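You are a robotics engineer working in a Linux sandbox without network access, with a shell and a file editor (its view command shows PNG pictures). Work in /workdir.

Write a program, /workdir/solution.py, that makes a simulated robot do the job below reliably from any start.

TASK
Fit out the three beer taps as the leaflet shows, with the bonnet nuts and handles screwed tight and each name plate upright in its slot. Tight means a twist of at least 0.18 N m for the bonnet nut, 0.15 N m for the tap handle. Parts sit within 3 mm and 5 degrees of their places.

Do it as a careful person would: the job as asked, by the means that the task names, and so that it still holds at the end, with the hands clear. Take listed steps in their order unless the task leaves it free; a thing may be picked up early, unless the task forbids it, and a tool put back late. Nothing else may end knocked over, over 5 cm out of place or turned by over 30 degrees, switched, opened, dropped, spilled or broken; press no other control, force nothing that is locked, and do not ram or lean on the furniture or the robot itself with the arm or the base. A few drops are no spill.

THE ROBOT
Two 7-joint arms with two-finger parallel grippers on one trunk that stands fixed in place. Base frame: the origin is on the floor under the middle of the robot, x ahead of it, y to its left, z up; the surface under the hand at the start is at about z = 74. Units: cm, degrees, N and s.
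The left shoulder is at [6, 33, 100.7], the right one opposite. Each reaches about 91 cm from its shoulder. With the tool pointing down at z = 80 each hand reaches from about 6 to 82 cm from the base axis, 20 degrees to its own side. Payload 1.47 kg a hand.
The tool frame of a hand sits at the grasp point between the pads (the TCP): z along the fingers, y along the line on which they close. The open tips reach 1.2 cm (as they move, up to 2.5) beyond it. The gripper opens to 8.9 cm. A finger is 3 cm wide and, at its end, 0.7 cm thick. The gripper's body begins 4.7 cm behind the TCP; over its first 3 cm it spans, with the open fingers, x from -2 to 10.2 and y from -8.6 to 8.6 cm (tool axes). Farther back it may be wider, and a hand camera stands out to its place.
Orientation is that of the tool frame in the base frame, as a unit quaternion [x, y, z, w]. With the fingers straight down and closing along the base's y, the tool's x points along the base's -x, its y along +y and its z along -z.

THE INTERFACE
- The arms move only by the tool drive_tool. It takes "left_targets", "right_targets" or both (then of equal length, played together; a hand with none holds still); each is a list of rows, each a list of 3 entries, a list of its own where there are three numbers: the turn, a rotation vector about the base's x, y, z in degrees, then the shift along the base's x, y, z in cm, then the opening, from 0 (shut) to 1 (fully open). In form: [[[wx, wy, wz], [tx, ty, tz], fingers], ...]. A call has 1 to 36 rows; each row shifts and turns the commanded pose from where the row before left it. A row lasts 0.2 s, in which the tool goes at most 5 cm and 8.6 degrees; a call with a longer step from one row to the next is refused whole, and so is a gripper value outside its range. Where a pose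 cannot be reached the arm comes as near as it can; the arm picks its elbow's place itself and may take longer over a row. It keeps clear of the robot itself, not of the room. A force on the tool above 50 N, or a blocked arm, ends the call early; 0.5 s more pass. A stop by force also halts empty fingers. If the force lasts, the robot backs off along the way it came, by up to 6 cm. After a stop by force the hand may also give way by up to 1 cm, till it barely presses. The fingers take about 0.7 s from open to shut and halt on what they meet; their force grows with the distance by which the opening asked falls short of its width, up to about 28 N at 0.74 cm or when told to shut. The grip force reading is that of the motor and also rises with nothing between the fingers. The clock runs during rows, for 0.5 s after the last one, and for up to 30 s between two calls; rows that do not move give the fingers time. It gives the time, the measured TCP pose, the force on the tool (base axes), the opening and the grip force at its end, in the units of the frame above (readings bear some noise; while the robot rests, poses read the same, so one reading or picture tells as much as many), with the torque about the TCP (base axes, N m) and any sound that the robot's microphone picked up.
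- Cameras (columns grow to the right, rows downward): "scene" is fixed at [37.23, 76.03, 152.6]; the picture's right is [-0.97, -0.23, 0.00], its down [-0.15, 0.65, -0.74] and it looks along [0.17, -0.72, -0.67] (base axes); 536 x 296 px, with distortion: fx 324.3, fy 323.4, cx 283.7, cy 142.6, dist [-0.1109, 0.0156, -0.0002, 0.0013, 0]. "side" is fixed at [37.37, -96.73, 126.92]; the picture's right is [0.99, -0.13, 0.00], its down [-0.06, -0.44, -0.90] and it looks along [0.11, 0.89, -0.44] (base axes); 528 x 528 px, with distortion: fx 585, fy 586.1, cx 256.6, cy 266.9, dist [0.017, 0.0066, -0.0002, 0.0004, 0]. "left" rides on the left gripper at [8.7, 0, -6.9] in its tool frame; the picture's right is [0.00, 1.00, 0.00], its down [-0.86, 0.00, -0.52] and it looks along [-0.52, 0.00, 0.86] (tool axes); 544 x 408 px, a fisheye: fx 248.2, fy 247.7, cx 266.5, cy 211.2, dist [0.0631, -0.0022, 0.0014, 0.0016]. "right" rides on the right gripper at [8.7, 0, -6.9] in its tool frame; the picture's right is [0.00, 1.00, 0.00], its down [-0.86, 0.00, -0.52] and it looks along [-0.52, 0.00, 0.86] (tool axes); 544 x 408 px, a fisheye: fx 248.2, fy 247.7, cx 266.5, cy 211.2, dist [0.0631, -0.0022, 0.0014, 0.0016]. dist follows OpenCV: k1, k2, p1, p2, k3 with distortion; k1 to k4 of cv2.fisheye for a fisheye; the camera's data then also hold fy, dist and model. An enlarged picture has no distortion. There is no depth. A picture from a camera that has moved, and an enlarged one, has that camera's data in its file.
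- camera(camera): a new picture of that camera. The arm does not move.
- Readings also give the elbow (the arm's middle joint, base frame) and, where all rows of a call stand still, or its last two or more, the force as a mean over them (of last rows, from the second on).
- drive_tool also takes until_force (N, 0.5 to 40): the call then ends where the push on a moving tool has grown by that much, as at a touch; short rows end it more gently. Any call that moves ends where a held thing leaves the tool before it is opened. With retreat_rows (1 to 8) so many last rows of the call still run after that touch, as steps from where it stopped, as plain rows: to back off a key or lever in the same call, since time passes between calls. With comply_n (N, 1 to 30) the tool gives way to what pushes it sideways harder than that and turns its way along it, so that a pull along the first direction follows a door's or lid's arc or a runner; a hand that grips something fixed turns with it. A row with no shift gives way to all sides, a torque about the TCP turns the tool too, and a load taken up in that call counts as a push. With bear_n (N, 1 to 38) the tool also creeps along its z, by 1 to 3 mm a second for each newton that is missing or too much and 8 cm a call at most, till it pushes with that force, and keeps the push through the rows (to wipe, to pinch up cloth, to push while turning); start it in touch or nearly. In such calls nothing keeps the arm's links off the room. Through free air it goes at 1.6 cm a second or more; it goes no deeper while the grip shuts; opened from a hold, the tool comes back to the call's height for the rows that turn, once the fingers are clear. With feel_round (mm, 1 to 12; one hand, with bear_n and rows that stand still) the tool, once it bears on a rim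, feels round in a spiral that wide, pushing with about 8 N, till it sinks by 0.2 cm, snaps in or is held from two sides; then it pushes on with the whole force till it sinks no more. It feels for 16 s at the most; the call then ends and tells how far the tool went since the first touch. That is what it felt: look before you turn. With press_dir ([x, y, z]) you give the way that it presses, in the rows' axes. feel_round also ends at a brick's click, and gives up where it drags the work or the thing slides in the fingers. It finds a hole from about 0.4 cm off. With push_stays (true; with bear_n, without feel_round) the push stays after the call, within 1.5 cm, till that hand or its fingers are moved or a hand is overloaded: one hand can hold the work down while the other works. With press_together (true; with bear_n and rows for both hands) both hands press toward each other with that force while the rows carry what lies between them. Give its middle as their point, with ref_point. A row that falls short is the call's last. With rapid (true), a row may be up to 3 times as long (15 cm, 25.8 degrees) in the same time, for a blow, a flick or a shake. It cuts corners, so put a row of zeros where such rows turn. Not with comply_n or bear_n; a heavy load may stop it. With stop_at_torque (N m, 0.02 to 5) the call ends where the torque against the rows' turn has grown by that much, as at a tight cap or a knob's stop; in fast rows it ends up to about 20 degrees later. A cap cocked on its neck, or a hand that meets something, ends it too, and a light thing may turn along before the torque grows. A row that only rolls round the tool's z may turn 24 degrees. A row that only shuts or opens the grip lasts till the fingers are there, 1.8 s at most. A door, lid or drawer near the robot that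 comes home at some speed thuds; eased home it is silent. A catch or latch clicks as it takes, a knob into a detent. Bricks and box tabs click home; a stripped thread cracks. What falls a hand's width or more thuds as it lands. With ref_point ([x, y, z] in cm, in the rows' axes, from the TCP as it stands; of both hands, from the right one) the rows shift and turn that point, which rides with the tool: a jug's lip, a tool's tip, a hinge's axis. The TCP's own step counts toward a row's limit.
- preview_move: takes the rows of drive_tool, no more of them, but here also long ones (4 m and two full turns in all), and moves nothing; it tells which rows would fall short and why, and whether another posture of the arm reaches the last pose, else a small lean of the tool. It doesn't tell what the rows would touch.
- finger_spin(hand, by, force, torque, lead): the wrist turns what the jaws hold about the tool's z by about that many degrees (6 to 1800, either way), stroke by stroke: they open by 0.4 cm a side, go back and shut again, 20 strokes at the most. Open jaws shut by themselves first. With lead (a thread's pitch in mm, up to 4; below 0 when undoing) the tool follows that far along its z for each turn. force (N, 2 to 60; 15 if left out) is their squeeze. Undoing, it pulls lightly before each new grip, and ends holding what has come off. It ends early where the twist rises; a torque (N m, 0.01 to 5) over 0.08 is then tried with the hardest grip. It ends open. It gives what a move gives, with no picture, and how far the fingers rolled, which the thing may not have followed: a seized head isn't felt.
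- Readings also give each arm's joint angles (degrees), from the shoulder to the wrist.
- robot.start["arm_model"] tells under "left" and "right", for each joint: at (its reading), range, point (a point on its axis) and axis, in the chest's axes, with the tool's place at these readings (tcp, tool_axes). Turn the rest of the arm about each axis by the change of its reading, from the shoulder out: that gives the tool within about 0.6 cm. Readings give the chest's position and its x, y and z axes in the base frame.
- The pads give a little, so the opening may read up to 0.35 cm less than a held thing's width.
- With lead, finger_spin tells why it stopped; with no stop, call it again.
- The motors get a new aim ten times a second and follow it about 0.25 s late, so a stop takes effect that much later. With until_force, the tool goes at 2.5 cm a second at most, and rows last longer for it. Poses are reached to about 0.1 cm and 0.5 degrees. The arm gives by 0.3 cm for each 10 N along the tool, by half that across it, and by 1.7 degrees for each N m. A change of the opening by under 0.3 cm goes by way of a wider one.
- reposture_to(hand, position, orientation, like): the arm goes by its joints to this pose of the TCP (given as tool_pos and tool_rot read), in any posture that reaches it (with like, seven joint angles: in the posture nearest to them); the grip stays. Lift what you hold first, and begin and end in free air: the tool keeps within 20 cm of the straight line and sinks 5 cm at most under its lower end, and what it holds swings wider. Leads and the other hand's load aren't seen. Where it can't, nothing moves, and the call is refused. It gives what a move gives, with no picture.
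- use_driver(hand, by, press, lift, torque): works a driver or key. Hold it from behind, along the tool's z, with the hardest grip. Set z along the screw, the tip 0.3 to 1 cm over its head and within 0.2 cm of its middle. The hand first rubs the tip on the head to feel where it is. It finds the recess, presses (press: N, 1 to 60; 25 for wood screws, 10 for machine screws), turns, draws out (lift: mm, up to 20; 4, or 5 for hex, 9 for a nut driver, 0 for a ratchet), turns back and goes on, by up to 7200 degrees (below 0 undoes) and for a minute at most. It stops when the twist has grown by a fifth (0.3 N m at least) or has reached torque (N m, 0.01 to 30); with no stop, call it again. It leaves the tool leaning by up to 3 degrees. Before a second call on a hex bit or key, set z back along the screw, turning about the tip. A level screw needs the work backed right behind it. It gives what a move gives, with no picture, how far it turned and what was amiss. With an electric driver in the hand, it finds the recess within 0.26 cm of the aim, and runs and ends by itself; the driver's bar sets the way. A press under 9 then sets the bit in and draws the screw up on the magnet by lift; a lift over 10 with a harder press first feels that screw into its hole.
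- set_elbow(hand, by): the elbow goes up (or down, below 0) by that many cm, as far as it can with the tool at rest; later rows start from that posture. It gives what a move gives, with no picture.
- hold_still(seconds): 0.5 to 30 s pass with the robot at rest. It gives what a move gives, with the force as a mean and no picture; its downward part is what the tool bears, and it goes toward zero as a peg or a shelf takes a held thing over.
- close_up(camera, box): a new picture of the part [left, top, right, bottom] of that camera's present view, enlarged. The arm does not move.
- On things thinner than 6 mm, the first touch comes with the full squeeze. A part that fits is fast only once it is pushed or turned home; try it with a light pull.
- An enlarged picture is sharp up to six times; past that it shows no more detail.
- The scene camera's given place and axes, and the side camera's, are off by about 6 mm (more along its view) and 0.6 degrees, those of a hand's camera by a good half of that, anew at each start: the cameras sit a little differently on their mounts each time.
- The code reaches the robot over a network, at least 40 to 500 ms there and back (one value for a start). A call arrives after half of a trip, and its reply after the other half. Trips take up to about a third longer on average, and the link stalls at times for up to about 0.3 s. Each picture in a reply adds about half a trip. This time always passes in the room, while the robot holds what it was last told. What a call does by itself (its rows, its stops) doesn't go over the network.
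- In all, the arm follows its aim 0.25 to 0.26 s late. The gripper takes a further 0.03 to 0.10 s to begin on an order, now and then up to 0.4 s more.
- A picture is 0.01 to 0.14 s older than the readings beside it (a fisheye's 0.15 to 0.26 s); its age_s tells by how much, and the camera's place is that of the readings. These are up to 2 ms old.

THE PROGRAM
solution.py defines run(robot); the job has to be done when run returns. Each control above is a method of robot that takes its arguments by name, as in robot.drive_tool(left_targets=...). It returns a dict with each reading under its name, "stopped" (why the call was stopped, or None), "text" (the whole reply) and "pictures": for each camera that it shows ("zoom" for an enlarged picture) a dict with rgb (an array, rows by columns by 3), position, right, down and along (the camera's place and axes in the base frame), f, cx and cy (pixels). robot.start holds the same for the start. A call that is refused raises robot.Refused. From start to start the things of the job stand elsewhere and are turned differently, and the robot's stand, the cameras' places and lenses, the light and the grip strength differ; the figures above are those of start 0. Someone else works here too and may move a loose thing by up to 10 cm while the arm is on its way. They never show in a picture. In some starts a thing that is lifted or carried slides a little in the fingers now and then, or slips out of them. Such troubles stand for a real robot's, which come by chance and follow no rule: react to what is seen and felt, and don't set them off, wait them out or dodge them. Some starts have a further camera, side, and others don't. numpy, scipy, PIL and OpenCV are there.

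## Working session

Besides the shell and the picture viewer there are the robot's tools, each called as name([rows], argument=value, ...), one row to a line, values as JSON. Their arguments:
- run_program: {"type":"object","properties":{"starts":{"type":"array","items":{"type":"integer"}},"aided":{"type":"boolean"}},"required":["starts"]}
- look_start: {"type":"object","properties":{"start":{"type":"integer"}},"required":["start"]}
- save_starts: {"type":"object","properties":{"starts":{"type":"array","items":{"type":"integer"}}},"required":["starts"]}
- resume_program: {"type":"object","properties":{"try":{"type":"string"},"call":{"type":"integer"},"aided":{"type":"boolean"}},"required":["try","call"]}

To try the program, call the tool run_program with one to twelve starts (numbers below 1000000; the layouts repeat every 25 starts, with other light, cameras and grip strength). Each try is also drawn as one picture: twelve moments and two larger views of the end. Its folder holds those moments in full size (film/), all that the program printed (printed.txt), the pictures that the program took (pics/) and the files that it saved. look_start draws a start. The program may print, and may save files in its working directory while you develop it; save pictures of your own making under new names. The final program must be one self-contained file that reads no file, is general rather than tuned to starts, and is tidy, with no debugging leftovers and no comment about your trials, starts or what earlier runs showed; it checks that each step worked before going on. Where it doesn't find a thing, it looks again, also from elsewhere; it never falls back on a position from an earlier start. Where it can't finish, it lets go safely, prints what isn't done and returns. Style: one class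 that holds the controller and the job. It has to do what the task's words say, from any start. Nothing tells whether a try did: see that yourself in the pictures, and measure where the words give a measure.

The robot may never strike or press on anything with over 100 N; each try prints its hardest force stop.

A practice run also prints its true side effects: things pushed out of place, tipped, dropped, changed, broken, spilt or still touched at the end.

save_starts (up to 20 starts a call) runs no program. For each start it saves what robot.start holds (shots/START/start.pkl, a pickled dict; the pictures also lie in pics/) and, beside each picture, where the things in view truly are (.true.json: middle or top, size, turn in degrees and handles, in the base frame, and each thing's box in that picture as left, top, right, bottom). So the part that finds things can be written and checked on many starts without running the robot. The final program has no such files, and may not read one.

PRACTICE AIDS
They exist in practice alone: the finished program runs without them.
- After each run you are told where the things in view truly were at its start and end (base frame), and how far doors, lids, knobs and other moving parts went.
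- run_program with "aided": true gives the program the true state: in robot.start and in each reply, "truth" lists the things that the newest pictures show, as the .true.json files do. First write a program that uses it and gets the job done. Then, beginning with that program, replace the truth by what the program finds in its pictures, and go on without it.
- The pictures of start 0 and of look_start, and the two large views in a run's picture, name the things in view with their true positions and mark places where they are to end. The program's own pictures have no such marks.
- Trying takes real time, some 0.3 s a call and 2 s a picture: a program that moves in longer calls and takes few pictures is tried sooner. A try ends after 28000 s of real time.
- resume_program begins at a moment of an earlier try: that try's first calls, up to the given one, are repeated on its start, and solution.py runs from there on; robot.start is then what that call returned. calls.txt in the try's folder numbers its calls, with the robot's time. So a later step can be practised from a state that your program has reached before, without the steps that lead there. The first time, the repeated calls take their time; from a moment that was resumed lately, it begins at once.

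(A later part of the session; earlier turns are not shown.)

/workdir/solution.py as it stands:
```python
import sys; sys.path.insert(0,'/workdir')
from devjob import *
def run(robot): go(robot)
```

```bash
cd /workdir && for s in 6 8; do grep -B6 SETBACK runs/020_start$s/log.txt | cut -c1-260; done; tail -40 runs/020_start11/log.txt | cut -c1-260 | head -28
```

```text
   #83 t229.5 cpu0.0 drive_ r rows8 {'until_force': 6} rel[  2.29 -36.97   5.52] z[ 0. -0. -1.] op7.39 F[-0.2, 0.4, 0.2] M[-0.02, 0.01, -0.02] j[ 34  39 -43 105  34  50 -25]  []
   #84 t230.4 cpu0.0 drive_ r rows1 {'until_force': 6} rel[  2.29 -37.01   4.92] z[-0. -0. -1.] op7.39 F[0.0, 0.4, 0.0] M[-0.01, -0.03, 0.01] j[ 34  39 -42 105  34  50 -25]  []
   #85 t231.3 cpu0.0 drive_ r rows1 {'until_force': 6} rel[  2.32 -36.95   5.12] z[ 0. -0. -1.] op7.39 F[-0.4, 0.2, 0.4] M[-0.01, 0.04, 0.0] j[ 34  39 -42 105  34  50 -25]  []
   #86 t232.2 cpu0.0 drive_ r rows1 {'until_force': 6} rel[  2.24 -37.07   4.99] z[-0.01  0.   -1.  ] op7.39 F[-0.4, 0.3, -0.2] M[-0.05, -0.02, 0.03] j[ 34  39 -42 104  34  50 -25]  []
   #87 t233.9 cpu0.0 drive_ r rows1 {} rel[  2.25 -37.06   5.02] z[-0.01  0.   -1.  ] op6.01 F[-0.7, 0.3, 0.0] M[-0.03, -0.01, -0.05] j[ 34  39 -42 104  34  50 -25]  []
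   #88 t236.2 cpu0.0 drive_ r rows4 {'until_force': 12} rel[  2.24 -37.1    8.91] z[-0.01  0.01 -1.  ] op6.01 F[-0.9, 0.4, -0.1] M[0.01, 0.03, 0.01] j[ 35  35 -45 104  30  54 -23]  []
#88 t236.2 SETBACK no free way for the right arm
#59 t143.3 seen plate  0.99 moved [-0.28 -0.06 -0.01] [0.   0.01 0.59] true [ 0.07 -0.    0.01]
   #60 t145.5 cpu0.2 drive_ r rows6 {'until_force': 6} rel[ -8.15 -27.03   9.46] z[ 0. -0. -1.] op7.41 F[-0.8, -0.5, 0.0] M[0.0, -0.02, -0.01] j[ -2  15  24 123  -9  43  27]  []
   #61 t147.7 cpu0.0 drive_ r rows8 {'until_force': 6} rel[ -7.76 -27.14   5.55] z[ 0. -0. -1.] op7.41 F[1.1, -0.4, 0.1] M[0.01, -0.02, 0.02] j[ -1  21  22 124 -13  38  29]  []
   #62 t148.7 cpu0.0 drive_ r rows2 {'until_force': 6} rel[ -7.83 -27.     4.99] z[-0.  0. -1.] op7.41 F[0.0, -0.5, -0.1] M[0.03, 0.0, 0.01] j[ -1  21  22 124 -12  37  28]  []
   #63 t150.4 cpu0.0 drive_ r rows1 {} rel[ -7.8  -26.99   5.02] z[-0.  0. -1.] op6.0 F[-0.1, -0.5, 2.2] M[0.0, 0.02, -0.01] j[ -1  21  22 124 -12  37  28]  []
   #64 t152.6 cpu0.0 drive_ r rows4 {'until_force': 12} rel[ -7.77 -26.9    9.17] z[-0.  0. -1.] op6.0 F[0.4, -0.3, -1.3] M[0.0, 0.01, -0.02] j[ -2  16  24 122  -9  43  26]  []
#64 t152.6 SETBACK no free way for the right arm
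#2085 t3121.4 tighten 2547 0.12333333333333334 [-1.5, -0.8, 1.6] None
   #2086 t3122.7 cpu0.0 drive_ r rows25 {'stop_at_torque': np.float64(0.13666666666666666)} rel[-7.53  8.95 10.11] z[ 0.03 -0.08 -1.  ] op2.68 F[0.8, -0.8, 0.2] M[0.13, -0.27, -0.05] j[ 50  50 -14  65   6  68 110] stopped in row 2 (right hand): the torque grew
#2089 t3126.9 tighten 2547 0.14666666666666667 [-0.3, -0.3, 0.8] None
   #2090 t3128.1 cpu0.0 drive_ r rows25 {'stop_at_torque': np.float64(0.11333333333333334)} rel[-7.53  8.95 10.11] z[ 0.02 -0.08 -1.  ] op2.68 F[0.5, 0.8, -0.5] M[0.12, -0.26, -0.06] j[ 50  50 -14  65   6  68 110] stopped in row 2 (right hand): the torque grew
#2093 t3132.3 tighten 2548 0.09333333333333334 [-2.0, -2.2, 1.1] None
   #2094 t3133.6 cpu0.0 drive_ r rows25 {'stop_at_torque': np.float64(0.16666666666666669)} rel[-7.5   8.9  10.08] z[ 0.03 -0.07 -1.  ] op2.68 F[-0.3, -1.9, -0.4] M[0.17, 0.01, 0.47] j[ 49  50 -14  66   6  67 108] stopped in row 2 (right hand): the torque grew
#2097 t3137.8 tighten 2547 0.3 [-0.9, -3.3, 0.5] None
   #2098 t3139.3 cpu0.0 drive_ r rows1 {} rel[-7.51  8.94 10.07] z[ 0.03 -0.08 -1.  ] op3.76 F[-0.5, 0.7, -0.6] M[0.01, -0.01, 0.01] j[ 50  50 -14  65   6  68 110]  []
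   #2099 t3141.0 cpu0.0 drive_ r rows4 {} rel[-7.59  8.92 15.17] z[ 0.03 -0.08 -1.  ] op3.76 F[0.3, 0.4, 0.6] M[0.01, -0.02, -0.03] j[ 49  48 -14  61   6  74 110]  []
#2099 t3141.0 ===== nut green
   #2100 t3145.5 cpu0.8 drive_ r rows14 {} rel[ -6.54 -21.4    9.88] z[ 0.    0.26 -0.97] op4.16 F[-0.3, -0.7, 0.3] M[-0.01, -0.04, 0.02] j[ 25  22 -18 113  29  48  78]  []
#2101 t3145.5 seen nut  0.83 moved [ 0.06 -0.01  0.02] [ 0.   -0.01 -0.  ] true [-0.03 -0.16 -0.02]
   #2102 t3148.3 cpu0.2 drive_ r rows5 {'until_force': 6} rel[ -6.11 -20.66   7.47] z[ 0.    0.26 -0.97] op4.16 F[-0.5, -1.0, 0.4] M[0.0, 0.01, -0.01] j[ 25  25 -16 112  31  45  77]  []
   #2103 t3150.8 cpu0.0 drive_ r rows8 {'until_force': 6} rel[ -6.38 -19.63   3.63] z[-0.    0.27 -0.96] op4.16 F[0.8, -0.2, -0.4] M[-0.01, 0.03, -0.01] j[ 24  30 -14 113  35  41  75]  []
   #2104 t3151.9 cpu0.0 drive_ r rows1 {'until_force': 6} rel[ -6.31 -19.57   3.07] z[ 0.    0.26 -0.97] op4.16 F[0.5, 0.0, 0.2] M[-0.01, 0.0, 0.0] j[ 25  30 -14 113  35  40  75]  []
   #2105 t3153.4 cpu0.0 drive_ r rows1 {} rel[ -6.31 -19.56   3.09] z[ 0.    0.26 -0.97] op2.71 F[-0.3, 0.0, 0.3] M[-0.02, 0.0, 0.01] j[ 25  30 -14 113  35  40  75]  []
   #2106 t3155.9 cpu0.0 drive_ r rows4 {'until_force': 12} rel[ -6.33 -19.6    7.16] z[ 0.    0.26 -0.97] op2.71 F[-0.2, 0.0, -0.4] M[0.04, 0.03, -0.03] j[ 26  25 -16 113  32  44  79]  []
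#2106 t3155.9 SETBACK no free way for the right arm
#2106 t3155.9 Traceback (most recent call last):
  File "/workdir/devjob.py", line 55, in go
    try: body(j) if body else j.work()
                              ~~~~~~^^
  File "/workdir/job.py", line 1334, in work
    self.fit_part(kind, tap)
    ~~~~~~~~~~~~~^^^^^^^^^^^
  File "/workdir/devjob.py", line 48, in fit_part
    try: return TapFitter.fit_part(s,kind,tap)
                ~~~~~~~~~~~~~~~~~~^^^^^^^^^^^^
```

```bash
cd /workdir && awk '/#203 t539.2 stroke/{f=1} f' runs/020_start11/log.txt | sed 's/stopped in row/SR/; s/(right hand): the torque grew by the amount asked; the commanded pose is now the measured one.*//; s/np.float64//' | cut -c1-230 | sed -n 1,50p; grep tighten runs/020_start11/log.txt | awk 'NR%12==0{printf "%s/%.2f ",$4,$5}'
```

```text
#203 t539.2 stroke 2171 True [ 0.27 -0.21 -0.71] [1.0, -0.9, 0.2] [-0.02, -0.05, 0.03] 9.6 [ 35.2  48.6   8.8  65.7  -6.7  66.5 -95.1]
   #204 t540.5 cpu0.0 drive_ r rows1 {} rel[-7.85  9.91 10.89] z[-0.01  0.   -1.  ] op3.67 F[-0.3, -0.1, 0.2] M[-0.01, -0.02, 0.02] j[ 35  48   9  66  -7  66 -95]  []
   #205 t541.8 cpu0.0 drive_ r rows1 {} rel[-7.84  9.92 10.88] z[-0.01  0.   -1.  ] op2.7 F[-0.7, -0.6, 0.8] M[-0.02, 0.04, 0.02] j[ 35  48   9  66  -7  66 -95]  []
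   #206 t545.6 cpu0.0 drive_ r rows25 {'stop_at_torque': 0.26} rel[-7.85  9.91 10.88] z[-0.01  0.   -1.  ] op2.7 F[-0.5, -0.6, 1.8] M[0.12, -0.12, -0.09] j[ 37  48   7  66  -5  66 -82] SR 8 
#209 t549.8 tighten 2184 0.06333333333333334 [-1.1, -1.3, 1.4] None
   #210 t551.2 cpu0.0 drive_ r rows25 {'stop_at_torque': (0.19666666666666666)} rel[-7.85  9.9  10.87] z[-0.01  0.   -1.  ] op2.7 F[-1.3, -1.5, 0.0] M[-0.03, 0.04, -0.07] j[ 37  48   7  66  -5  66 -81] SR 3 
#213 t555.4 tighten 2186 0.07 [-2.1, -1.4, 1.3] None
   #214 t556.7 cpu0.0 drive_ r rows25 {'stop_at_torque': (0.19)} rel[-7.86  9.92 10.86] z[-0.01  0.01 -1.  ] op2.73 F[-1.6, 0.0, -0.4] M[0.06, -0.14, -0.05] j[ 37  48   6  66  -5  66 -81] SR 2 
#217 t560.9 tighten 2186 0.03666666666666667 [2.0, 2.1, -0.5] None
   #218 t562.1 cpu0.0 drive_ r rows25 {'stop_at_torque': (0.22333333333333333)} rel[-7.84  9.89 10.85] z[-0.01  0.   -1.  ] op2.73 F[-0.7, -0.4, 0.4] M[0.05, -0.07, -0.08] j[ 37  48   6  66  -5  66 -80] SR 2 
#221 t566.4 tighten 2187 0.056666666666666664 [0.4, -1.1, 0.1] None
   #222 t567.6 cpu0.0 drive_ r rows25 {'stop_at_torque': (0.20333333333333334)} rel[-7.87  9.92 10.84] z[-0.01  0.01 -1.  ] op2.73 F[-0.8, -0.4, 0.4] M[0.03, 0.04, -0.08] j[ 37  48   6  66  -5  66 -80] SR 2 
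#225 t571.9 tighten 2188 0.06333333333333334 [-0.7, -0.7, -0.6] None
   #226 t573.2 cpu0.0 drive_ r rows25 {'stop_at_torque': (0.19666666666666666)} rel[-7.81  9.9  10.86] z[-0.01  0.01 -1.  ] op2.73 F[-0.8, -0.3, -0.4] M[-0.07, 0.13, -0.07] j[ 37  48   6  67  -5  66 -79] SR 2 
#229 t577.4 tighten 2189 0.02666666666666667 [0.8, -1.7, 0.2] None
   #230 t581.2 cpu0.0 drive_ r rows25 {'stop_at_torque': (0.23333333333333334)} rel[-7.85  9.9  10.84] z[-0.    0.01 -1.  ] op2.66 F[-2.0, -0.4, 1.7] M[0.05, -0.12, -0.14] j[ 39  48   3  67  -2  65 -58] SR 13 
#233 t585.4 tighten 2212 -0.049999999999999996 [0.5, 1.5, 0.4] None
   #234 t586.7 cpu0.0 drive_ r rows25 {'stop_at_torque': (0.31)} rel[-7.85  9.91 10.84] z[-0.    0.01 -1.  ] op2.66 F[0.0, 1.0, -0.7] M[-0.01, 0.04, -0.23] j[ 39  48   3  67  -2  65 -57] SR 3 
#237 t590.9 tighten 2214 -0.01 [0.2, -0.7, 0.9] None
   #238 t592.1 cpu0.0 drive_ r rows25 {'stop_at_torque': (0.27)} rel[-7.86  9.92 10.84] z[-0.    0.01 -1.  ] op2.66 F[-0.1, 0.8, 0.4] M[-0.02, 0.08, -0.21] j[ 39  47   3  67  -2  65 -56] SR 2 
#241 t596.3 tighten 2215 -0.05000000000000001 [0.8, 0.7, 0.7] None
   #242 t597.6 cpu0.0 drive_ r rows25 {'stop_at_torque': (0.31)} rel[-7.86  9.94 10.84] z[-0.    0.01 -1.  ] op2.66 F[0.3, 0.5, -0.3] M[0.04, -0.03, -0.18] j[ 39  48   3  67  -2  65 -56] SR 2 
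#245 t601.8 tighten 2216 0.05000000000000001 [-1.2, -2.1, 1.4] None
   #246 t603.1 cpu0.0 drive_ r rows25 {'stop_at_torque': (0.21)} rel[-7.86  9.95 10.84] z[-0.    0.01 -1.  ] op2.66 F[0.9, 1.2, -0.6] M[0.08, -0.15, -0.16] j[ 39  48   2  67  -2  65 -55] SR 3 
#249 t607.3 tighten 2217 0.03 [-0.4, 0.2, -0.4] None
   #250 t608.6 cpu0.0 drive_ r rows25 {'stop_at_torque': (0.23)} rel[-7.86  9.96 10.83] z[-0.    0.01 -1.  ] op2.66 F[-0.1, -0.4, 0.6] M[-0.07, 0.2, -0.01] j[ 39  48   3  67  -2  65 -55] SR 2 
#253 t612.8 tighten 2217 -0.003333333333333334 [1.9, 1.3, -0.7] None
   #254 t614.1 cpu0.0 drive_ r rows25 {'stop_at_torque': (0.26333333333333336)} rel[-7.86  9.96 10.83] z[-0.    0.01 -1.  ] op2.66 F[0.4, 0.7, 0.9] M[-0.03, 0.21, -0.12] j[ 39  48   2  67  -2  65 -54] SR 2 
#257 t618.3 tighten 2218 0.04666666666666666 [-0.8, -0.8, 0.1] None
   #258 t619.6 cpu0.0 drive_ r rows25 {'stop_at_torque': (0.21333333333333335)} rel[-7.86  9.97 10.83] z[-0.    0.01 -1.  ] op2.66 F[-0.1, 1.1, 0.1] M[0.09, -0.13, -0.13] j[ 39  48   2  67  -2  65 -54] SR 2 
#261 t623.8 tighten 2219 0.07333333333333333 [-0.7, -0.4, 1.0] None
   #262 t625.1 cpu0.0 drive_ r rows25 {'stop_at_torque': (0.18666666666666668)} rel[-7.86  9.98 10.83] z[-0.    0.01 -1.  ] op2.66 F[-0.5, 0.8, 0.6] M[-0.04, 0.03, -0.21] j[ 39  48   2  67  -2  65 -53] SR 2 
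#265 t629.3 tighten 2220 -0.043333333333333335 [1.0, -0.7, -1.2] None
   #266 t637.2 cpu0.0 drive_ r rows25 {'stop_at_torque': (0.30333333333333334)} rel[-7.86  9.96 10.81] z[ 0.    0.01 -1.  ] op2.72 F[-0.3, -0.3, 0.3] M[0.01, -0.02, 0.14] j[44 47 -6 68  5 65 -7]  []
#269 t641.4 tighten 2269 0.03333333333333333 [0.2, 0.1, -0.1] None
   #270 t643.7 cpu0.0 drive_ r rows25 {'stop_at_torque': (0.22666666666666668)} rel[-7.82  9.99 10.81] z[ 0.    0.01 -1.  ] op2.63 F[-0.4, -0.3, 0.5] M[-0.05, 0.07, -0.19] j[46 48 -8 67  6 65  4] SR 7 
#273 t647.9 tighten 2281 -0.04666666666666667 [0.5, 0.7, 0.1] None
   #274 t649.2 cpu0.0 drive_ r rows25 {'stop_at_torque': (0.3066666666666667)} rel[-7.83  9.98 10.79] z[ 0.  0. -1.] op2.63 F[0.3, 0.0, -0.5] M[0.02, -0.09, -0.12] j[46 48 -8 67  6 65  5] SR 3 
#277 t653.3 tighten 2282 -0.08333333333333333 [-0.1, -0.4, 0.0] None
   #278 t654.7 cpu0.0 drive_ r rows25 {'stop_at_torque': (0.3433333333333333)} rel[-7.82  9.99 10.8 ] z[ 0.    0.01 -1.  ] op2.68 F[0.7, 0.7, 0.1] M[-0.07, 0.01, -0.12] j[46 48 -8 67  6 65  6] SR 3 
#281 t658.9 tighten 2283 0.03333333333333333 [0.6, 0.8, -0.1] None
   #282 t660.1 cpu0.0 drive_ r rows25 {'stop_at_torque': (0.22666666666666668)} rel[-7.82  9.99 10.8 ] z[ 0.    0.01 -1.  ] op2.68 F[0.2, 0.9, 0.4] M[0.04, -0.09, -0.13] j[46 48 -8 67  6 65  6] SR 2 
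#285 t664.3 tighten 2284 0.03 [-0.1, 0.8, 0.3] None
   #286 t665.5 cpu0.0 drive_ r rows25 {'stop_at_torque': (0.23)} rel[-7.81 10.   10.8 ] z[ 0.01  0.   -1.  ] op2.68 F[0.1, -0.3, 0.5] M[-0.08, 0.0, -0.13] j[46 48 -8 67  6 65  6] SR 2 
#289 t669.6 tighten 2284 0.013333333333333334 [-0.6, 1.1, -0.4] None
   #290 t670.8 cpu0.0 drive_ r rows25 {'stop_at_torque': (0.24666666666666667)} rel[-7.81 10.   10.79] z[ 0.01  0.   -1.  ] op2.68 F[0.3, 1.2, 0.1] M[-0.07, 0.01, -0.12] j[46 48 -8 67  6 65  6] SR 2 
#293 t675.0 tighten 2285 -0.02 [0.2, -0.5, -0.1] None
   #294 t676.2 cpu0.0 drive_ r rows25 {'stop_at_torque': (0.28)} rel[-7.81 10.   10.79] z[ 0.01  0.   -1.  ] op2.68 F[-0.7, 0.4, 0.7] M[-0.1, 0.05, -0.07] j[46 48 -8 67  6 65  7] SR 2 
#297 t680.4 tighten 2285 0.10666666666666667 [1.0, 0.1, 0.1] None
   #298 t681.7 cpu0.0 drive_ r rows25 {'stop_at_torque': (0.15333333333333332)} rel[-7.8  10.   10.79] z[ 0.01  0.   -1.  ] op2.68 F[0.6, -0.1, -0.8] M[0.0, -0.1, -0.02] j[46 48 -8 67  6 65  7] SR 2 
2217/-0.00 2286/0.06 2289/0.06 2352/-0.03 2357/0.04 2362/0.08 2367/0.06 2374/0.09 2378/0.10 2383/0.03 2388/0.03 2392/0.06 2397/0.07 2402/0.09 2406/0.09 2412/0.08 2417/0.11 2421/0.04 2426/0.09 2430/0.00 2435/-0.01 2440/0.04 2443/0.06 2447/0.08 2453/0.11 2458/0.03 2463/0.05 2468/0.06 2472/-0.01 2477/-0.06 2481/0.01 2486/0.08 2489/0.08 2497/-0.04 2524/0.04 2530/0.04 2535/0.10 2540/0.13 2546/0.11 
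```

```bash
cd /workdir && grep -l finger_spin runs/*/calls.txt; for d in runs/00[5-9]* runs/01[0-6]*; do echo "== $d $(wc -l < $d/calls.txt) $(wc -c < $d/printed.txt)"; done; grep -h -i -A3 "spin\|twist" runs/0*/printed.txt | cut -c1-330 | head -40
```

```text
runs/010_start0/calls.txt
runs/015_start0/calls.txt
runs/016_start0/calls.txt
== runs/005_start0 2 784
== runs/006_start0 11 3182
== runs/007_start0 33 3081
== runs/008_start0 36 1636
== runs/009_start0 88 6487
== runs/010_start0 106 2533
== runs/011_start0 107 9853
== runs/012_start0 28 2168
== runs/013_start0 99 4681
== runs/014_start0 154 3730
== runs/015_start0 115 1525
== runs/016_start0 125 2196
spin t 160.9 [56.79, 11.02, 85.29] [-0.133, 0.991, 0.003, -0.001] F [0.1, -0.6, -0.1] T [0.0, -0.03, 0.0] op 4.15 0.0 J [8.4, 24.2, 16.9, 105.7, -9.0, 51.7, -135.2] None
['fingers rolled: 180.0', 'strokes: 2'] real 18.609925985336304
    [56.8, 11.0, 83.6] -161.0 0 [82.6, 84.6]
spin t 178.0 [56.78, 11.01, 85.23] [-0.131, 0.991, 0.005, 0.002] F [0.8, -0.8, 0.0] T [0.01, 0.0, 0.01] op 4.15 0.0 J [-3.4, 26.4, 30.5, 105.6, -17.2, 52.6, -129.8] None
['fingers rolled: 180.0', 'strokes: 2'] real 35.05202913284302
    [56.8, 11.0, 83.6] 19.0 0 [82.6, 84.6]
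spin t 194.5 [56.87, 11.04, 85.14] [-0.131, 0.991, 0.002, 0.0] F [0.4, -0.3, -0.6] T [0.02, 0.02, -0.01] op 4.15 0.0 J [-4.1, 26.7, 31.1, 105.5, -17.2, 52.6, -129.9] None
['fingers rolled: 180.0', 'strokes: 2'] real 51.35762596130371
    [56.8, 11.0, 83.5] -159.0 0 [82.5, 84.5]
spin t 211.5 [56.81, 11.01, 85.09] [-0.131, 0.991, 0.002, 0.004] F [-0.1, -0.5, 0.3] T [0.0, 0.0, 0.01] op 4.15 0.0 J [-4.4, 26.5, 31.5, 106.0, -17.8, 52.0, -129.5] None
['fingers rolled: 180.0', 'strokes: 2'] real 68.21094465255737
    [56.8, 11.0, 83.5] 21.0 0 [82.5, 84.5]
spin t 228.1 [56.79, 11.02, 85.0] [-0.13, 0.991, 0.001, 0.004] F [0.7, -0.2, -0.8] T [0.01, 0.04, -0.02] op 4.15 0.1 J [-4.7, 26.7, 31.9, 106.2, -18.1, 51.8, -129.4] None
['fingers rolled: 180.0', 'strokes: 2'] real 92.29556226730347
    [56.8, 11.0, 83.4] -157.0 0 [82.4, 84.4]
--
spin 244.3 [-0.15  0.13 93.46] [ 0.  -0.1 30.3] F [0.0, -0.1, -0.4] T [0.0, 0.0, 0.01] 4.07 0.1 -123.1 
['fingers rolled: 360.0', 'strokes: 3']
     truth tap handle [56.8, 11.1, 89.8] 34.0 0 [85.1, 94.6]
spin 271.5 [-0.08  0.17 93.47] [-0.6 -0.1 29.8] F [0.0, -0.6, 0.8] T [-0.01, -0.04, 0.02] 4.07 0.1 -122.8 
['fingers rolled: 360.0', 'strokes: 3']
     truth tap handle [56.8, 11.1, 89.8] 35.0 0 [85.1, 94.6]
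spin 299.2 [-0.32  0.07 93.49] [-1.  -0.2 31.4] F [0.0, 0.5, -0.2] T [-0.01, 0.04, 0.02] 4.07 0.0 -118.7 
['fingers rolled: 360.0', 'strokes: 3']
     truth tap handle [56.7, 11.0, 89.8] 37.0 0 [85.1, 94.6]
--
spin 263.7 [-0.16 -0.05 92.27] [ 0.2 -0.7 60. ] F [-0.2, -0.8, 0.2] T [0.03, 0.01, -0.02] 4.15 0.0 -71.4 
['fingers rolled: 360.0', 'strokes: 4']
     truth tap handle [56.8, 11.0, 90.1] 74.0 0 [85.3, 94.8]
spin 291.9 [-0.18 -0.02 92.02] [ 0.6 -1.  59.7] F [-0.1, 0.0, 0.6] T [-0.02, -0.01, -0.02] 4.15 0.1 -81.1 
['fingers rolled: 360.0', 'strokes: 4']
     truth tap handle [56.8, 11.0, 89.9] 74.0 0 [85.2, 94.7]
```

```bash
cd /workdir && cut -c1-250 runs/011_start0/printed.txt | tail -60; echo; cut -c1-250 runs/014_start0/printed.txt | tail -30;  echo; cut -c1-250 runs/016_start0/printed.txt; cat runs/011_start0/solution.py | tail -30
```

```text
grip t 6.9 [55.72, 20.41, 76.69] [-0.255, 0.967, 0.0, 0.0] F [0.0, 0.4, -0.4] T [-0.03, -0.03, -0.02] op 1.69 27.1 J [35.1, 27.7, -21.4, 118.2, 16.5, 36.8, -147.7] None
over t 9.8 [57.06, 11.19, 89.93] [-0.26, 0.966, 0.0, 0.002] F [0.7, 0.9, -0.5] T [-0.03, 0.01, 0.03] op 1.69 27.4 J [42.8, 21.1, -22.3, 102.8, 9.2, 57.7, -132.9] None
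w1 t 12.3 [57.14, 11.14, 89.58] [-0.259, 0.966, -0.001, 0.001] F [-0.2, -0.9, 1.2] T [-0.02, -0.02, 0.04] op 1.69 28.0 J [42.4, 21.5, -21.9, 102.8, 9.3, 57.3, -133.1] stopped in row 9 (left hand): the force on the tool changed by as much as was asked
w2 t 13.8 [57.14, 11.14, 89.54] [-0.259, 0.966, -0.001, 0.001] F [0.4, -0.3, -0.6] T [0.02, -0.01, 0.01] op 1.69 28.2 J [42.2, 21.5, -21.6, 102.8, 9.2, 57.3, -133.0] stopped in row 4 (left hand): the force on the tool changed by as much as was asked;
real 19.948818922042847
grip t 20.7 [36.76, 3.11, 77.18] [-0.26, 0.966, 0.001, -0.003] F [0.7, -1.6, 0.6] T [0.01, 0.0, 0.01] op 2.67 27.4 J [56.6, 13.7, -12.0, 137.2, 6.1, 29.8, -110.3] None
over t 24.0 [57.14, 11.01, 90.6] [-0.258, 0.966, -0.002, -0.002] F [0.7, -0.1, 0.0] T [0.06, -0.01, 0.01] op 2.67 27.9 J [42.1, 21.0, -21.7, 101.6, 9.2, 59.1, -133.0] None
n1 t 27.0 [57.29, 11.04, 88.57] [-0.259, 0.966, -0.001, -0.001] F [0.4, 0.7, -0.3] T [0.03, 0.04, 0.0] op 2.67 28.1 J [41.4, 22.5, -20.9, 102.9, 9.7, 56.3, -133.4] stopped in row 11 (left hand): the force on the tool changed by as much as was asked; 
back t 29.4 [57.2, 11.03, 88.52] [0.858, -0.514, -0.001, -0.002] F [-1.1, -0.5, -0.4] T [0.01, 0.01, 0.02] op 3.57 0.2 J [53.1, 25.0, -34.3, 102.7, 16.2, 57.4, -49.5] None
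stroke 132 t 32.6 [57.21, 11.04, 88.53] [0.124, 0.992, -0.002, 0.001] F [0.5, -0.5, 2.6] T [-0.02, -0.03, -0.01] op 2.62 8.0 J [34.4, 21.4, -12.8, 103.5, 5.9, 55.5, -175.1] None
stroke 264 t 38.1 [57.22, 11.08, 88.46] [0.123, 0.992, 0.001, 0.001] F [-0.8, 0.2, -0.5] T [-0.02, -0.02, -0.02] op 2.41 0.0 J [35.5, 21.7, -13.9, 103.3, 6.1, 55.6, -175.0] None
stroke 396 t 43.7 [57.19, 10.99, 88.42] [0.124, 0.992, 0.001, 0.001] F [-0.1, -0.2, -0.2] T [0.0, -0.04, -0.03] op 2.41 0.1 J [34.4, 21.7, -12.6, 103.3, 5.5, 55.5, -174.7] None
stroke 528 t 49.2 [57.15, 11.02, 88.31] [0.123, 0.992, 0.002, 0.001] F [0.5, -0.1, 0.5] T [0.01, -0.01, 0.01] op 2.42 0.0 J [34.1, 21.6, -12.2, 103.5, 5.2, 55.3, -174.3] None
stroke 660 t 55.1 [57.26, 11.14, 88.26] [0.125, 0.992, 0.001, 0.001] F [0.7, -0.4, 0.5] T [-0.05, 0.01, 0.01] op 2.4 0.0 J [35.2, 21.8, -13.6, 103.4, 5.9, 55.3, -175.2] None
stroke 792 t 60.6 [57.18, 11.04, 88.17] [0.123, 0.992, 0.001, 0.001] F [0.6, -0.1, 1.1] T [0.03, 0.01, -0.04] op 2.39 0.0 J [35.2, 21.9, -13.5, 103.5, 6.0, 55.2, -174.9] None
stroke 924 t 66.2 [57.15, 11.07, 88.1] [0.123, 0.992, 0.001, 0.001] F [-0.2, -0.1, 0.1] T [0.02, 0.01, -0.03] op 2.41 0.0 J [35.1, 21.8, -13.4, 103.7, 5.9, 55.1, -174.9] None
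stroke 1056 t 72.0 [57.19, 11.03, 88.06] [0.123, 0.992, 0.002, 0.001] F [-0.9, -0.1, -0.3] T [-0.03, 0.04, -0.02] op 2.4 0.0 J [33.3, 21.8, -11.3, 103.6, 4.9, 55.0, -174.2] None
stroke 1188 t 77.4 [57.19, 11.0, 88.0] [0.124, 0.992, 0.001, 0.001] F [-0.2, 0.3, 0.6] T [0.02, -0.02, -0.03] op 2.4 0.0 J [33.4, 21.9, -11.4, 103.6, 5.0, 55.0, -174.3] None
stroke 1320 t 82.9 [57.19, 11.0, 87.96] [0.122, 0.993, 0.002, 0.001] F [-0.5, 0.4, 0.6] T [0.02, -0.01, -0.01] op 2.4 0.1 J [33.9, 21.9, -11.9, 103.6, 5.2, 54.9, -174.2] None
stroke 1452 t 88.5 [57.18, 10.95, 87.89] [0.125, 0.992, 0.001, 0.001] F [-0.2, -0.7, 0.8] T [0.05, -0.03, -0.02] op 2.4 0.1 J [34.6, 22.1, -12.8, 103.6, 5.7, 54.9, -174.9] None
stroke 1584 t 93.9 [57.17, 10.97, 87.83] [0.125, 0.992, 0.001, 0.001] F [0.0, -0.6, -0.3] T [-0.01, -0.03, 0.01] op 2.4 0.0 J [32.9, 21.9, -10.7, 103.8, 4.7, 54.7, -174.2] None
stroke 1716 t 99.5 [57.12, 11.05, 87.73] [0.125, 0.992, 0.002, 0.0] F [-0.6, 0.4, -0.3] T [-0.01, 0.0, 0.03] op 2.41 0.0 J [32.9, 22.0, -10.8, 103.9, 4.7, 54.6, -174.3] None
stroke 1848 t 105.0 [57.17, 11.03, 87.72] [0.123, 0.992, 0.001, 0.0] F [-0.8, -0.8, -0.2] T [-0.01, -0.02, -0.01] op 2.42 0.1 J [32.4, 22.0, -10.3, 103.8, 4.6, 54.6, -174.0] None
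stroke 1980 t 110.5 [57.22, 11.03, 87.67] [0.125, 0.992, 0.001, 0.001] F [0.0, -0.2, -0.1] T [-0.01, 0.01, 0.01] op 2.39 0.0 J [34.1, 22.2, -12.2, 103.8, 5.4, 54.6, -174.7] None
stroke 2112 t 116.2 [57.25, 11.05, 87.64] [0.123, 0.992, 0.002, 0.001] F [0.4, 0.1, 0.6] T [0.0, -0.01, 0.02] op 2.42 0.1 J [34.4, 22.3, -12.6, 103.8, 5.6, 54.5, -174.6] None
stroke 2244 t 121.9 [57.21, 11.04, 87.51] [0.124, 0.992, 0.002, 0.001] F [-0.4, -0.2, -0.2] T [0.01, 0.0, -0.01] op 2.4 0.1 J [32.7, 22.2, -10.6, 104.0, 4.7, 54.2, -174.0] None
stroke 2376 t 127.3 [57.21, 11.11, 87.43] [0.125, 0.992, 0.002, 0.001] F [-0.9, 0.6, 0.2] T [-0.04, -0.01, -0.02] op 2.36 0.0 J [31.9, 22.1, -9.8, 104.1, 4.3, 54.0, -174.0] None
stroke 2508 t 132.9 [57.23, 11.01, 87.4] [0.125, 0.992, 0.002, 0.001] F [-0.8, 0.7, -0.1] T [0.02, 0.01, 0.02] op 2.39 0.1 J [33.9, 22.4, -12.0, 103.9, 5.3, 54.1, -174.7] None
stroke 2640 t 138.3 [57.21, 11.15, 87.32] [0.122, 0.993, 0.001, 0.002] F [1.4, -0.6, -0.7] T [0.01, -0.01, -0.03] op 2.41 0.1 J [33.5, 22.3, -11.7, 104.2, 5.3, 53.9, -174.5] None
stroke 2772 t 144.0 [57.2, 11.07, 87.26] [0.123, 0.992, 0.002, 0.002] F [-0.9, 1.0, 0.2] T [0.0, 0.01, 0.02] op 2.38 0.0 J [32.7, 22.3, -10.6, 104.2, 4.7, 53.8, -174.1] None
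stroke 2904 t 149.4 [57.23, 11.0, 87.24] [0.124, 0.992, 0.001, 0.001] F [0.9, -0.2, 0.0] T [-0.01, 0.0, 0.0] op 2.4 0.0 J [32.6, 22.5, -10.6, 104.0, 4.9, 53.9, -174.3] None
stroke 3036 t 154.9 [57.2, 11.13, 87.24] [0.124, 0.992, 0.001, 0.001] F [0.1, 0.8, 0.1] T [-0.07, 0.05, -0.03] op 2.43 0.1 J [33.3, 22.4, -11.4, 104.2, 5.2, 53.9, -174.6] None
stroke 3168 t 160.4 [57.28, 11.01, 87.19] [0.124, 0.992, 0.0, 0.002] F [0.4, -1.8, 3.2] T [-0.04, 0.02, 0.02] op 2.47 0.5 J [33.2, 22.5, -11.3, 104.2, 5.4, 53.6, -174.6] None
stroke 3300 t 165.9 [57.25, 11.02, 87.14] [0.124, 0.992, -0.002, 0.0] F [0.4, -1.4, 1.4] T [-0.05, 0.02, 0.01] op 2.41 0.1 J [31.2, 22.5, -9.0, 104.0, 4.5, 53.8, -174.1] None
stroke 3432 t 171.8 [57.25, 11.04, 87.12] [0.124, 0.992, -0.001, 0.0] F [1.1, 0.0, 2.1] T [-0.03, -0.02, 0.04] op 2.33 0.0 J [33.0, 22.6, -11.1, 104.0, 5.5, 53.8, -174.7] None
stroke 3564 t 177.3 [57.27, 11.03, 87.12] [0.124, 0.992, -0.001, 0.001] F [1.2, -0.2, 2.3] T [-0.01, -0.04, 0.02] op 2.36 0.1 J [32.6, 22.6, -10.7, 104.1, 5.1, 53.6, -174.5] None
stroke 3696 t 182.8 [57.25, 10.94, 87.03] [0.125, 0.992, 0.0, 0.001] F [0.0, -1.5, 2.9] T [-0.1, 0.01, -0.01] op 2.36 0.6 J [31.9, 22.6, -9.7, 104.1, 4.6, 53.6, -174.2] None
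stroke 3828 t 188.4 [57.26, 11.0, 87.02] [0.125, 0.992, -0.003, 0.002] F [1.2, -1.4, 2.3] T [-0.1, -0.01, 0.03] op 2.38 0.8 J [31.2, 22.5, -9.0, 104.3, 4.6, 53.3, -174.3] None
stroke 3960 t 193.5 [56.83, 11.04, 86.65] [-0.635, 0.773, 0.003, -0.003] F [0.1, 2.0, 0.9] T [0.06, -0.01, -0.01] op 2.51 3.2 J [44.7, 24.1, -24.2, 104.6, 12.1, 54.3, -86.0] stopped in row 7 (left hand): the held thing left the tool; the commanded po
real 190.84075474739075
creep t 194.7 [56.76, 10.95, 86.67] [-0.609, 0.793, 0.003, -0.001] F [-0.7, 3.1, 0.5] T [-0.02, 0.02, -0.01] op 2.51 26.0 J [44.2, 24.0, -23.5, 104.5, 11.5, 54.3, -89.2] None
creep t 195.8 [56.76, 10.95, 86.67] [-0.579, 0.816, 0.004, -0.002] F [-1.5, 2.2, 0.1] T [0.06, 0.01, 0.04] op 2.51 26.2 J [43.5, 23.9, -22.6, 104.5, 11.0, 54.2, -93.2] None
creep t 196.9 [56.75, 10.95, 86.67] [-0.552, 0.834, 0.003, -0.002] F [-0.9, 2.5, 0.7] T [0.03, -0.02, 0.04] op 2.51 26.4 J [42.9, 23.8, -21.9, 104.6, 10.7, 54.1, -96.6] None
creep t 198.1 [56.75, 10.96, 86.67] [-0.52, 0.854, 0.003, -0.002] F [-1.4, 3.3, 0.7] T [0.08, 0.0, 0.03] op 2.51 26.6 J [42.1, 23.6, -21.1, 104.6, 10.3, 54.0, -100.7] None
creep t 199.3 [56.74, 10.95, 86.66] [-0.491, 0.871, 0.003, -0.002] F [-1.5, 3.4, 0.3] T [0.02, -0.03, -0.04] op 2.51 26.0 J [41.5, 23.5, -20.3, 104.7, 9.8, 54.0, -104.3] None
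creep t 200.4 [56.74, 10.96, 86.66] [-0.461, 0.887, 0.002, -0.003] F [-3.2, 2.7, 1.4] T [0.14, 0.05, 0.04] op 2.51 26.0 J [42.9, 23.8, -21.9, 104.6, 10.8, 54.1, -108.9] None
creep t 201.6 [56.74, 10.96, 86.66] [-0.431, 0.902, 0.004, -0.003] F [-1.5, 2.6, 0.5] T [0.03, 0.0, 0.02] op 2.51 26.3 J [42.3, 23.7, -21.2, 104.6, 10.3, 54.1, -112.3] None
creep t 202.7 [56.73, 10.96, 86.66] [-0.398, 0.917, 0.004, -0.003] F [-0.3, 2.7, 0.1] T [0.09, 0.01, -0.02] op 2.51 26.5 J [41.5, 23.6, -20.4, 104.6, 9.9, 54.1, -116.3] None
grip t 210.6 [35.59, 13.05, 76.89] [-0.258, 0.966, 0.002, 0.0] F [0.5, 0.1, -0.1] T [0.0, -0.01, 0.01] op 1.88 27.8 J [47.6, 3.6, -13.3, 152.3, 1.8, 24.5, -117.3] None
over t 214.0 [57.08, 10.87, 90.03] [-0.258, 0.966, 0.0, -0.001] F [0.4, -0.5, -0.4] T [0.03, 0.03, 0.02] op 1.88 28.1 J [40.3, 21.1, -19.2, 102.0, 8.1, 58.3, -132.1] None
c1 t 215.8 [57.03, 10.84, 89.83] [-0.258, 0.966, -0.001, -0.001] F [1.1, -0.4, 0.2] T [0.01, -0.03, 0.01] op 1.88 28.3 J [40.0, 21.1, -18.8, 102.3, 8.0, 57.9, -132.0] stopped in row 6 (left hand): the force on the tool changed by as much as was asked
grip t 225.5 [50.07, 29.91, 83.49] [-0.26, 0.966, 0.0, 0.001] F [0.0, 0.1, 0.6] T [-0.04, -0.04, 0.0] op 2.79 28.1 J [28.6, 7.0, -24.6, 133.2, 4.5, 40.4, -149.1] None
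over t 230.1 [56.88, 11.05, 97.28] [-0.259, 0.966, 0.001, -0.001] F [-0.1, 0.2, -1.0] T [-0.03, -0.01, -0.05] op 2.79 27.8 J [39.6, 17.0, -18.8, 95.3, 5.7, 68.9, -130.5] None
h1 t 235.2 [56.89, 11.07, 94.31] [-0.259, 0.966, 0.001, -0.001] F [0.6, 0.5, -0.8] T [0.01, 0.0, -0.01] op 2.79 27.6 J [39.2, 18.1, -18.2, 98.7, 6.1, 64.4, -130.8] None
real 237.55869817733765

[]
    [57.0, 11.2, 89.9] 110.0 4 [85.0, 94.7]
stroke 810 241.8 [ 0.13  0.15 93.86] [-0.6 -0.1  8.9] F [-0.4, -1.0, -0.1] T [-0.1, -0.02, 0.04] 2.71 10.9 -142.5 
[]
    [57.0, 11.2, 89.9] -160.0 3 [85.0, 94.7]
stroke 1080 250.8 [ 0.19  0.18 93.69] [-0.3  0.   8.8] F [0.0, -1.5, 1.9] T [-0.06, -0.02, -0.02] 2.74 10.7 -142.0 
stroke 1350 259.4 [ 0.15  0.18 93.53] [-0.5  0.2  8.6] F [-0.5, -1.0, 1.0] T [-0.12, -0.01, 0.01] 2.72 10.5 -142.0 
stroke 1620 267.9 [ 0.16  0.16 93.41] [-0.6 -0.1  8.7] F [0.0, -1.5, 3.3] T [-0.1, -0.03, 0.04] 2.72 10.5 -141.6 
stroke 1890 276.1 [ 0.14  0.13 93.26] [-0.6  0.   8.7] F [-1.4, 0.0, 3.2] T [-0.03, -0.01, -0.01] 2.74 10.8 -141.5 
stroke 2160 284.9 [ 0.16  0.21 93.04] [-0.3 -0.1  8.8] F [0.0, -0.7, 0.3] T [-0.02, -0.01, 0.0] 2.71 10.8 -141.0 
stroke 2430 293.7 [ 0.2   0.21 92.89] [-0.5 -0.1  8.7] F [-1.3, -0.3, 3.9] T [0.01, -0.02, 0.05] 2.73 10.8 -141.1 
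stroke 2700 302.5 [ 0.12  0.21 92.72] [-0.3 -0.2  8.6] F [0.5, -2.7, 1.1] T [-0.1, 0.0, -0.04] 2.72 10.8 -141.0 
stroke 2970 311.0 [ 0.16  0.19 92.61] [-0.2 -0.1  8.8] F [0.2, -0.2, 0.6] T [0.0, -0.02, 0.02] 2.69 10.9 -140.7 
stroke 3240 319.5 [ 0.23  0.2  92.52] [-0.5  0.   8.7] F [0.5, -1.5, 2.1] T [0.02, -0.01, 0.02] 2.75 10.6 -140.8 
stroke 3510 328.5 [ 0.13  0.14 92.38] [-0.3 -0.1  8.9] F [0.2, 0.1, 0.0] T [0.02, -0.04, 0.0] 2.7 10.7 -140.5 
stroke 3780 337.2 [ 0.22  0.18 92.15] [-0.3 -0.1  8.8] F [-0.7, -0.8, 1.1] T [-0.05, 0.01, -0.02] 2.71 11.1 -140.5 
stroke 4050 345.3 [ 0.22  0.17 91.98] [-0.7  0.   8.8] F [-0.1, -1.7, 0.9] T [-0.1, -0.02, 0.0] 2.71 11.4 -140.6 
stroke 4320 354.1 [ 0.17  0.14 91.78] [-0.3 -0.1  8.7] F [-1.5, -2.9, 2.4] T [-0.11, 0.0, 0.01] 2.71 11.2 -140.3 
stroke 4590 362.8 [ 0.2   0.16 91.45] [-0.3  0.   8.7] F [-1.0, -2.3, 2.2] T [-0.03, -0.02, -0.02] 2.65 9.4 -140.2 
stroke 4860 371.4 [ 0.22  0.17 90.99] [-0.5 -0.3  8.7] F [-0.7, -0.8, 1.9] T [-0.01, -0.02, 0.03] 2.51 5.2 -140.0 
real 293.0306656360626
    [56.8, 11.0, 89.8] 130.0 0 [85.1, 94.6]
creep 376.7 [ 0.13  0.19 90.9 ] [ -0.8   0.3 -85.4] F [-2.5, 0.5, 0.3] T [-0.01, 0.07, -0.01] 2.6 26.1 115.9 
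creep 377.9 [ 0.11  0.23 90.95] [ -0.8   0.3 -89.1] F [-1.5, -0.7, 0.4] T [-0.05, 0.05, -0.01] 2.6 26.9 112.2 
creep 379.0 [ 0.14  0.23 90.94] [ -0.6   0.3 -92.9] F [-3.0, -1.8, 0.3] T [-0.07, 0.1, -0.01] 2.6 27.0 108.4 
creep 380.1 [ 0.16  0.19 90.94] [ -0.6   0.4 -97.2] F [-2.7, -1.0, 0.2] T [-0.01, 0.15, 0.02] 2.6 27.3 104.4 
creep 381.3 [ 0.19  0.19 90.96] [  -0.7    0.1 -101. ] F [-1.7, -1.5, 0.0] T [-0.05, 0.09, -0.01] 2.6 26.9 100.6 
creep 382.4 [ 0.2   0.21 90.95] [  -0.1    0.4 -105. ] F [-1.5, -0.6, -0.3] T [-0.01, 0.05, -0.03] 2.6 26.8 97.3 
creep 383.5 [ 0.21  0.22 90.94] [  -0.1    0.4 -109.1] F [0.6, 0.5, -0.3] T [-0.01, 0.03, -0.03] 2.6 26.3 93.3 
creep 384.7 [ 0.19  0.22 90.88] [  -0.1    0.4 -113.1] F [-1.0, -0.4, -0.6] T [0.01, 0.0, 0.01] 2.6 26.5 89.4 

     truth tap handle [65.6, 37.0, 79.6] 131.0 0 [74.9, 84.4]
grip 192.7 [ 8.73 25.92 83.36] [ 0.3  0.1 -0.1] F [-0.3, 0.0, 0.2] T [0.07, -0.01, -0.03] 2.7 27.6 -173.1 
     truth tap handle [65.6, 37.0, 79.7] 131.0 0 [74.9, 84.4]
up 194.8 [ 8.73 25.79 98.05] [ 0.2  0.1 -0.1] F [0.1, -0.6, -0.4] T [0.04, 0.01, -0.02] 2.7 28.1 -176.1 
     truth tap handle [65.6, 36.9, 94.3] 131.0 0 [89.6, 99.1]
over 197.2 [-0.03 -0.1  97.08] [0.3 0.  0. ] F [-0.6, -0.2, -1.1] T [-0.03, 0.01, 0.02] 2.7 28.3 -148.4 
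     truth tap handle [56.8, 11.0, 93.4] 131.0 0 [88.6, 98.1]
over 198.9 [-0.01 -0.12 95.86] [ 0.2  0.1 -0.1] F [0.4, -0.7, -0.5] T [-0.03, 0.02, -0.02] 2.7 27.4 -148.2 
feel 205.7 [-0.09 -0.03 94.14] [ 0.2 -0.3  0.1] F [0.7, 0.1, 1.0] T [-0.02, -0.01, 0.03] 2.7 27.8 -147.7 nd): it sank and bears again, or is held from two sides; the comm
['the left tool went since the first touch: [-0.02, 0.01, 0.0]', 'stopped in row 2 (left hand): it sank and bears again, or is held from two sides; the commanded pose is now the measured one']
     truth tap handle [56.8, 11.0, 90.4] 131.0 0 [85.7, 95.2]
turn 208.9 [-0.14 -0.02 94.13] [  0.5  -0.4 -60.2] F [-1.3, -1.0, -1.9] T [0.15, -0.25, 0.01] 2.7 28.3 -176.3 
     truth tap handle [56.8, 11.0, 90.4] 74.0 0 [85.6, 95.1]
turn 216.2 [-0.13 -0.07 94.21] [  0.   -0.6 -59.8] F [-0.8, 0.6, 4.5] T [-0.01, 0.08, 0.0] 2.74 28.0 -176.0 
     truth tap handle [56.8, 11.0, 90.3] -46.0 0 [85.6, 95.1]
turn 223.8 [-0.14 -0.06 93.88] [ -0.1  -0.8 -59.9] F [-0.5, 0.2, 9.0] T [0.0, 0.1, -0.04] 2.73 28.0 -176.1 
     truth tap handle [56.8, 11.0, 90.3] -166.0 0 [85.5, 95.0]
turn 231.5 [-0.12 -0.09 93.27] [ -0.1  -1.1 -59.7] F [-1.7, 1.0, 11.2] T [0.0, 0.05, 0.0] 2.7 27.6 -176.0 
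     truth tap handle [56.8, 11.0, 90.2] 74.0 0 [85.5, 95.0]
spin 263.7 [-0.16 -0.05 92.27] [ 0.2 -0.7 60. ] F [-0.2, -0.8, 0.2] T [0.03, 0.01, -0.02] 4.15 0.0 -71.4 
['fingers rolled: 360.0', 'strokes: 4']
     truth tap handle [56.8, 11.0, 90.1] 74.0 0 [85.3, 94.8]
spin 291.9 [-0.18 -0.02 92.02] [ 0.6 -1.  59.7] F [-0.1, 0.0, 0.6] T [-0.02, -0.01, -0.02] 4.15 0.1 -81.1 
['fingers rolled: 360.0', 'strokes: 4']
     truth tap handle [56.8, 11.0, 89.9] 74.0 0 [85.2, 94.7]
    print('real',time.time()-t0)
    pick([36.74,3.01],77.1,.5)
    d.go(h,L+[0,0,90.5],R,fix=0); d.show(h,'over')
    r=d.down(h,6,.25,6); d.show(h,'n1')
    tot=0
    pitch=.1
    op_open=3.6/8.88; op_shut=2.4/8.88
    drive([[Z,Z,op_open]]*3+[[[0,0,22],Z,op_open]]*4); d.show(h,'back')
    for i in range(30):
        dz=pitch*22/360
        r=drive([[Z,Z,op_shut]]*3+[[[0,0,-22],[0,0,-dz],op_shut]]*6,stop_at_torque=.1); tot+=132
        d.show(h,f'stroke {tot}')
        if r['stopped']: break
        drive([[Z,Z,op_open]]*3+[[[0,0,22],Z,op_open]]*6)
    print('real',time.time()-t0)
    for i in range(8):
        r=drive([[[0,0,-2],Z,0]]*2); d.show(h,'creep')
        if abs(r['left_wrist_torque'][2])>.3: break
    p,_=d.pose(h); d.zoom(h,p-[0,0,2.6],55,f'n_end')
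    d.grip(h,.5); d.move(h,L+[0,0,93],R)
    pick([35.52,13.1],76.8,.35)
    d.go(h,L+[0,0,90.2],R,fix=0); d.show(h,'over')
    r=d.down(h,6,.25,10); d.show(h,'c1')
    d.grip(h,.35); d.move(h,L+[0,0,93],R); d.zoom(h,L+[0,0,85],55,f'c_end')
    d.move(h,[50.02,29.8,93],R,.55); d.zoom(h,[50,29.8,80],70,'h_hover')
    pick([50.02,29.8],83.5,.55); p,_=d.pose(h); d.zoom(h,p-[0,0,4],110,f'h_held')
    d.go(h,L+[0,0,97.3],R,fix=0); d.show(h,'over'); d.zoom(h,L+[0,0,87],45,f'h_over')
    r=d.down(h,3,.15,6); d.show(h,'h1'); d.zoom(h,L+[0,0,86.5],45,f'h_on')
    print('real',time.time()-t0)
    d.save()
```

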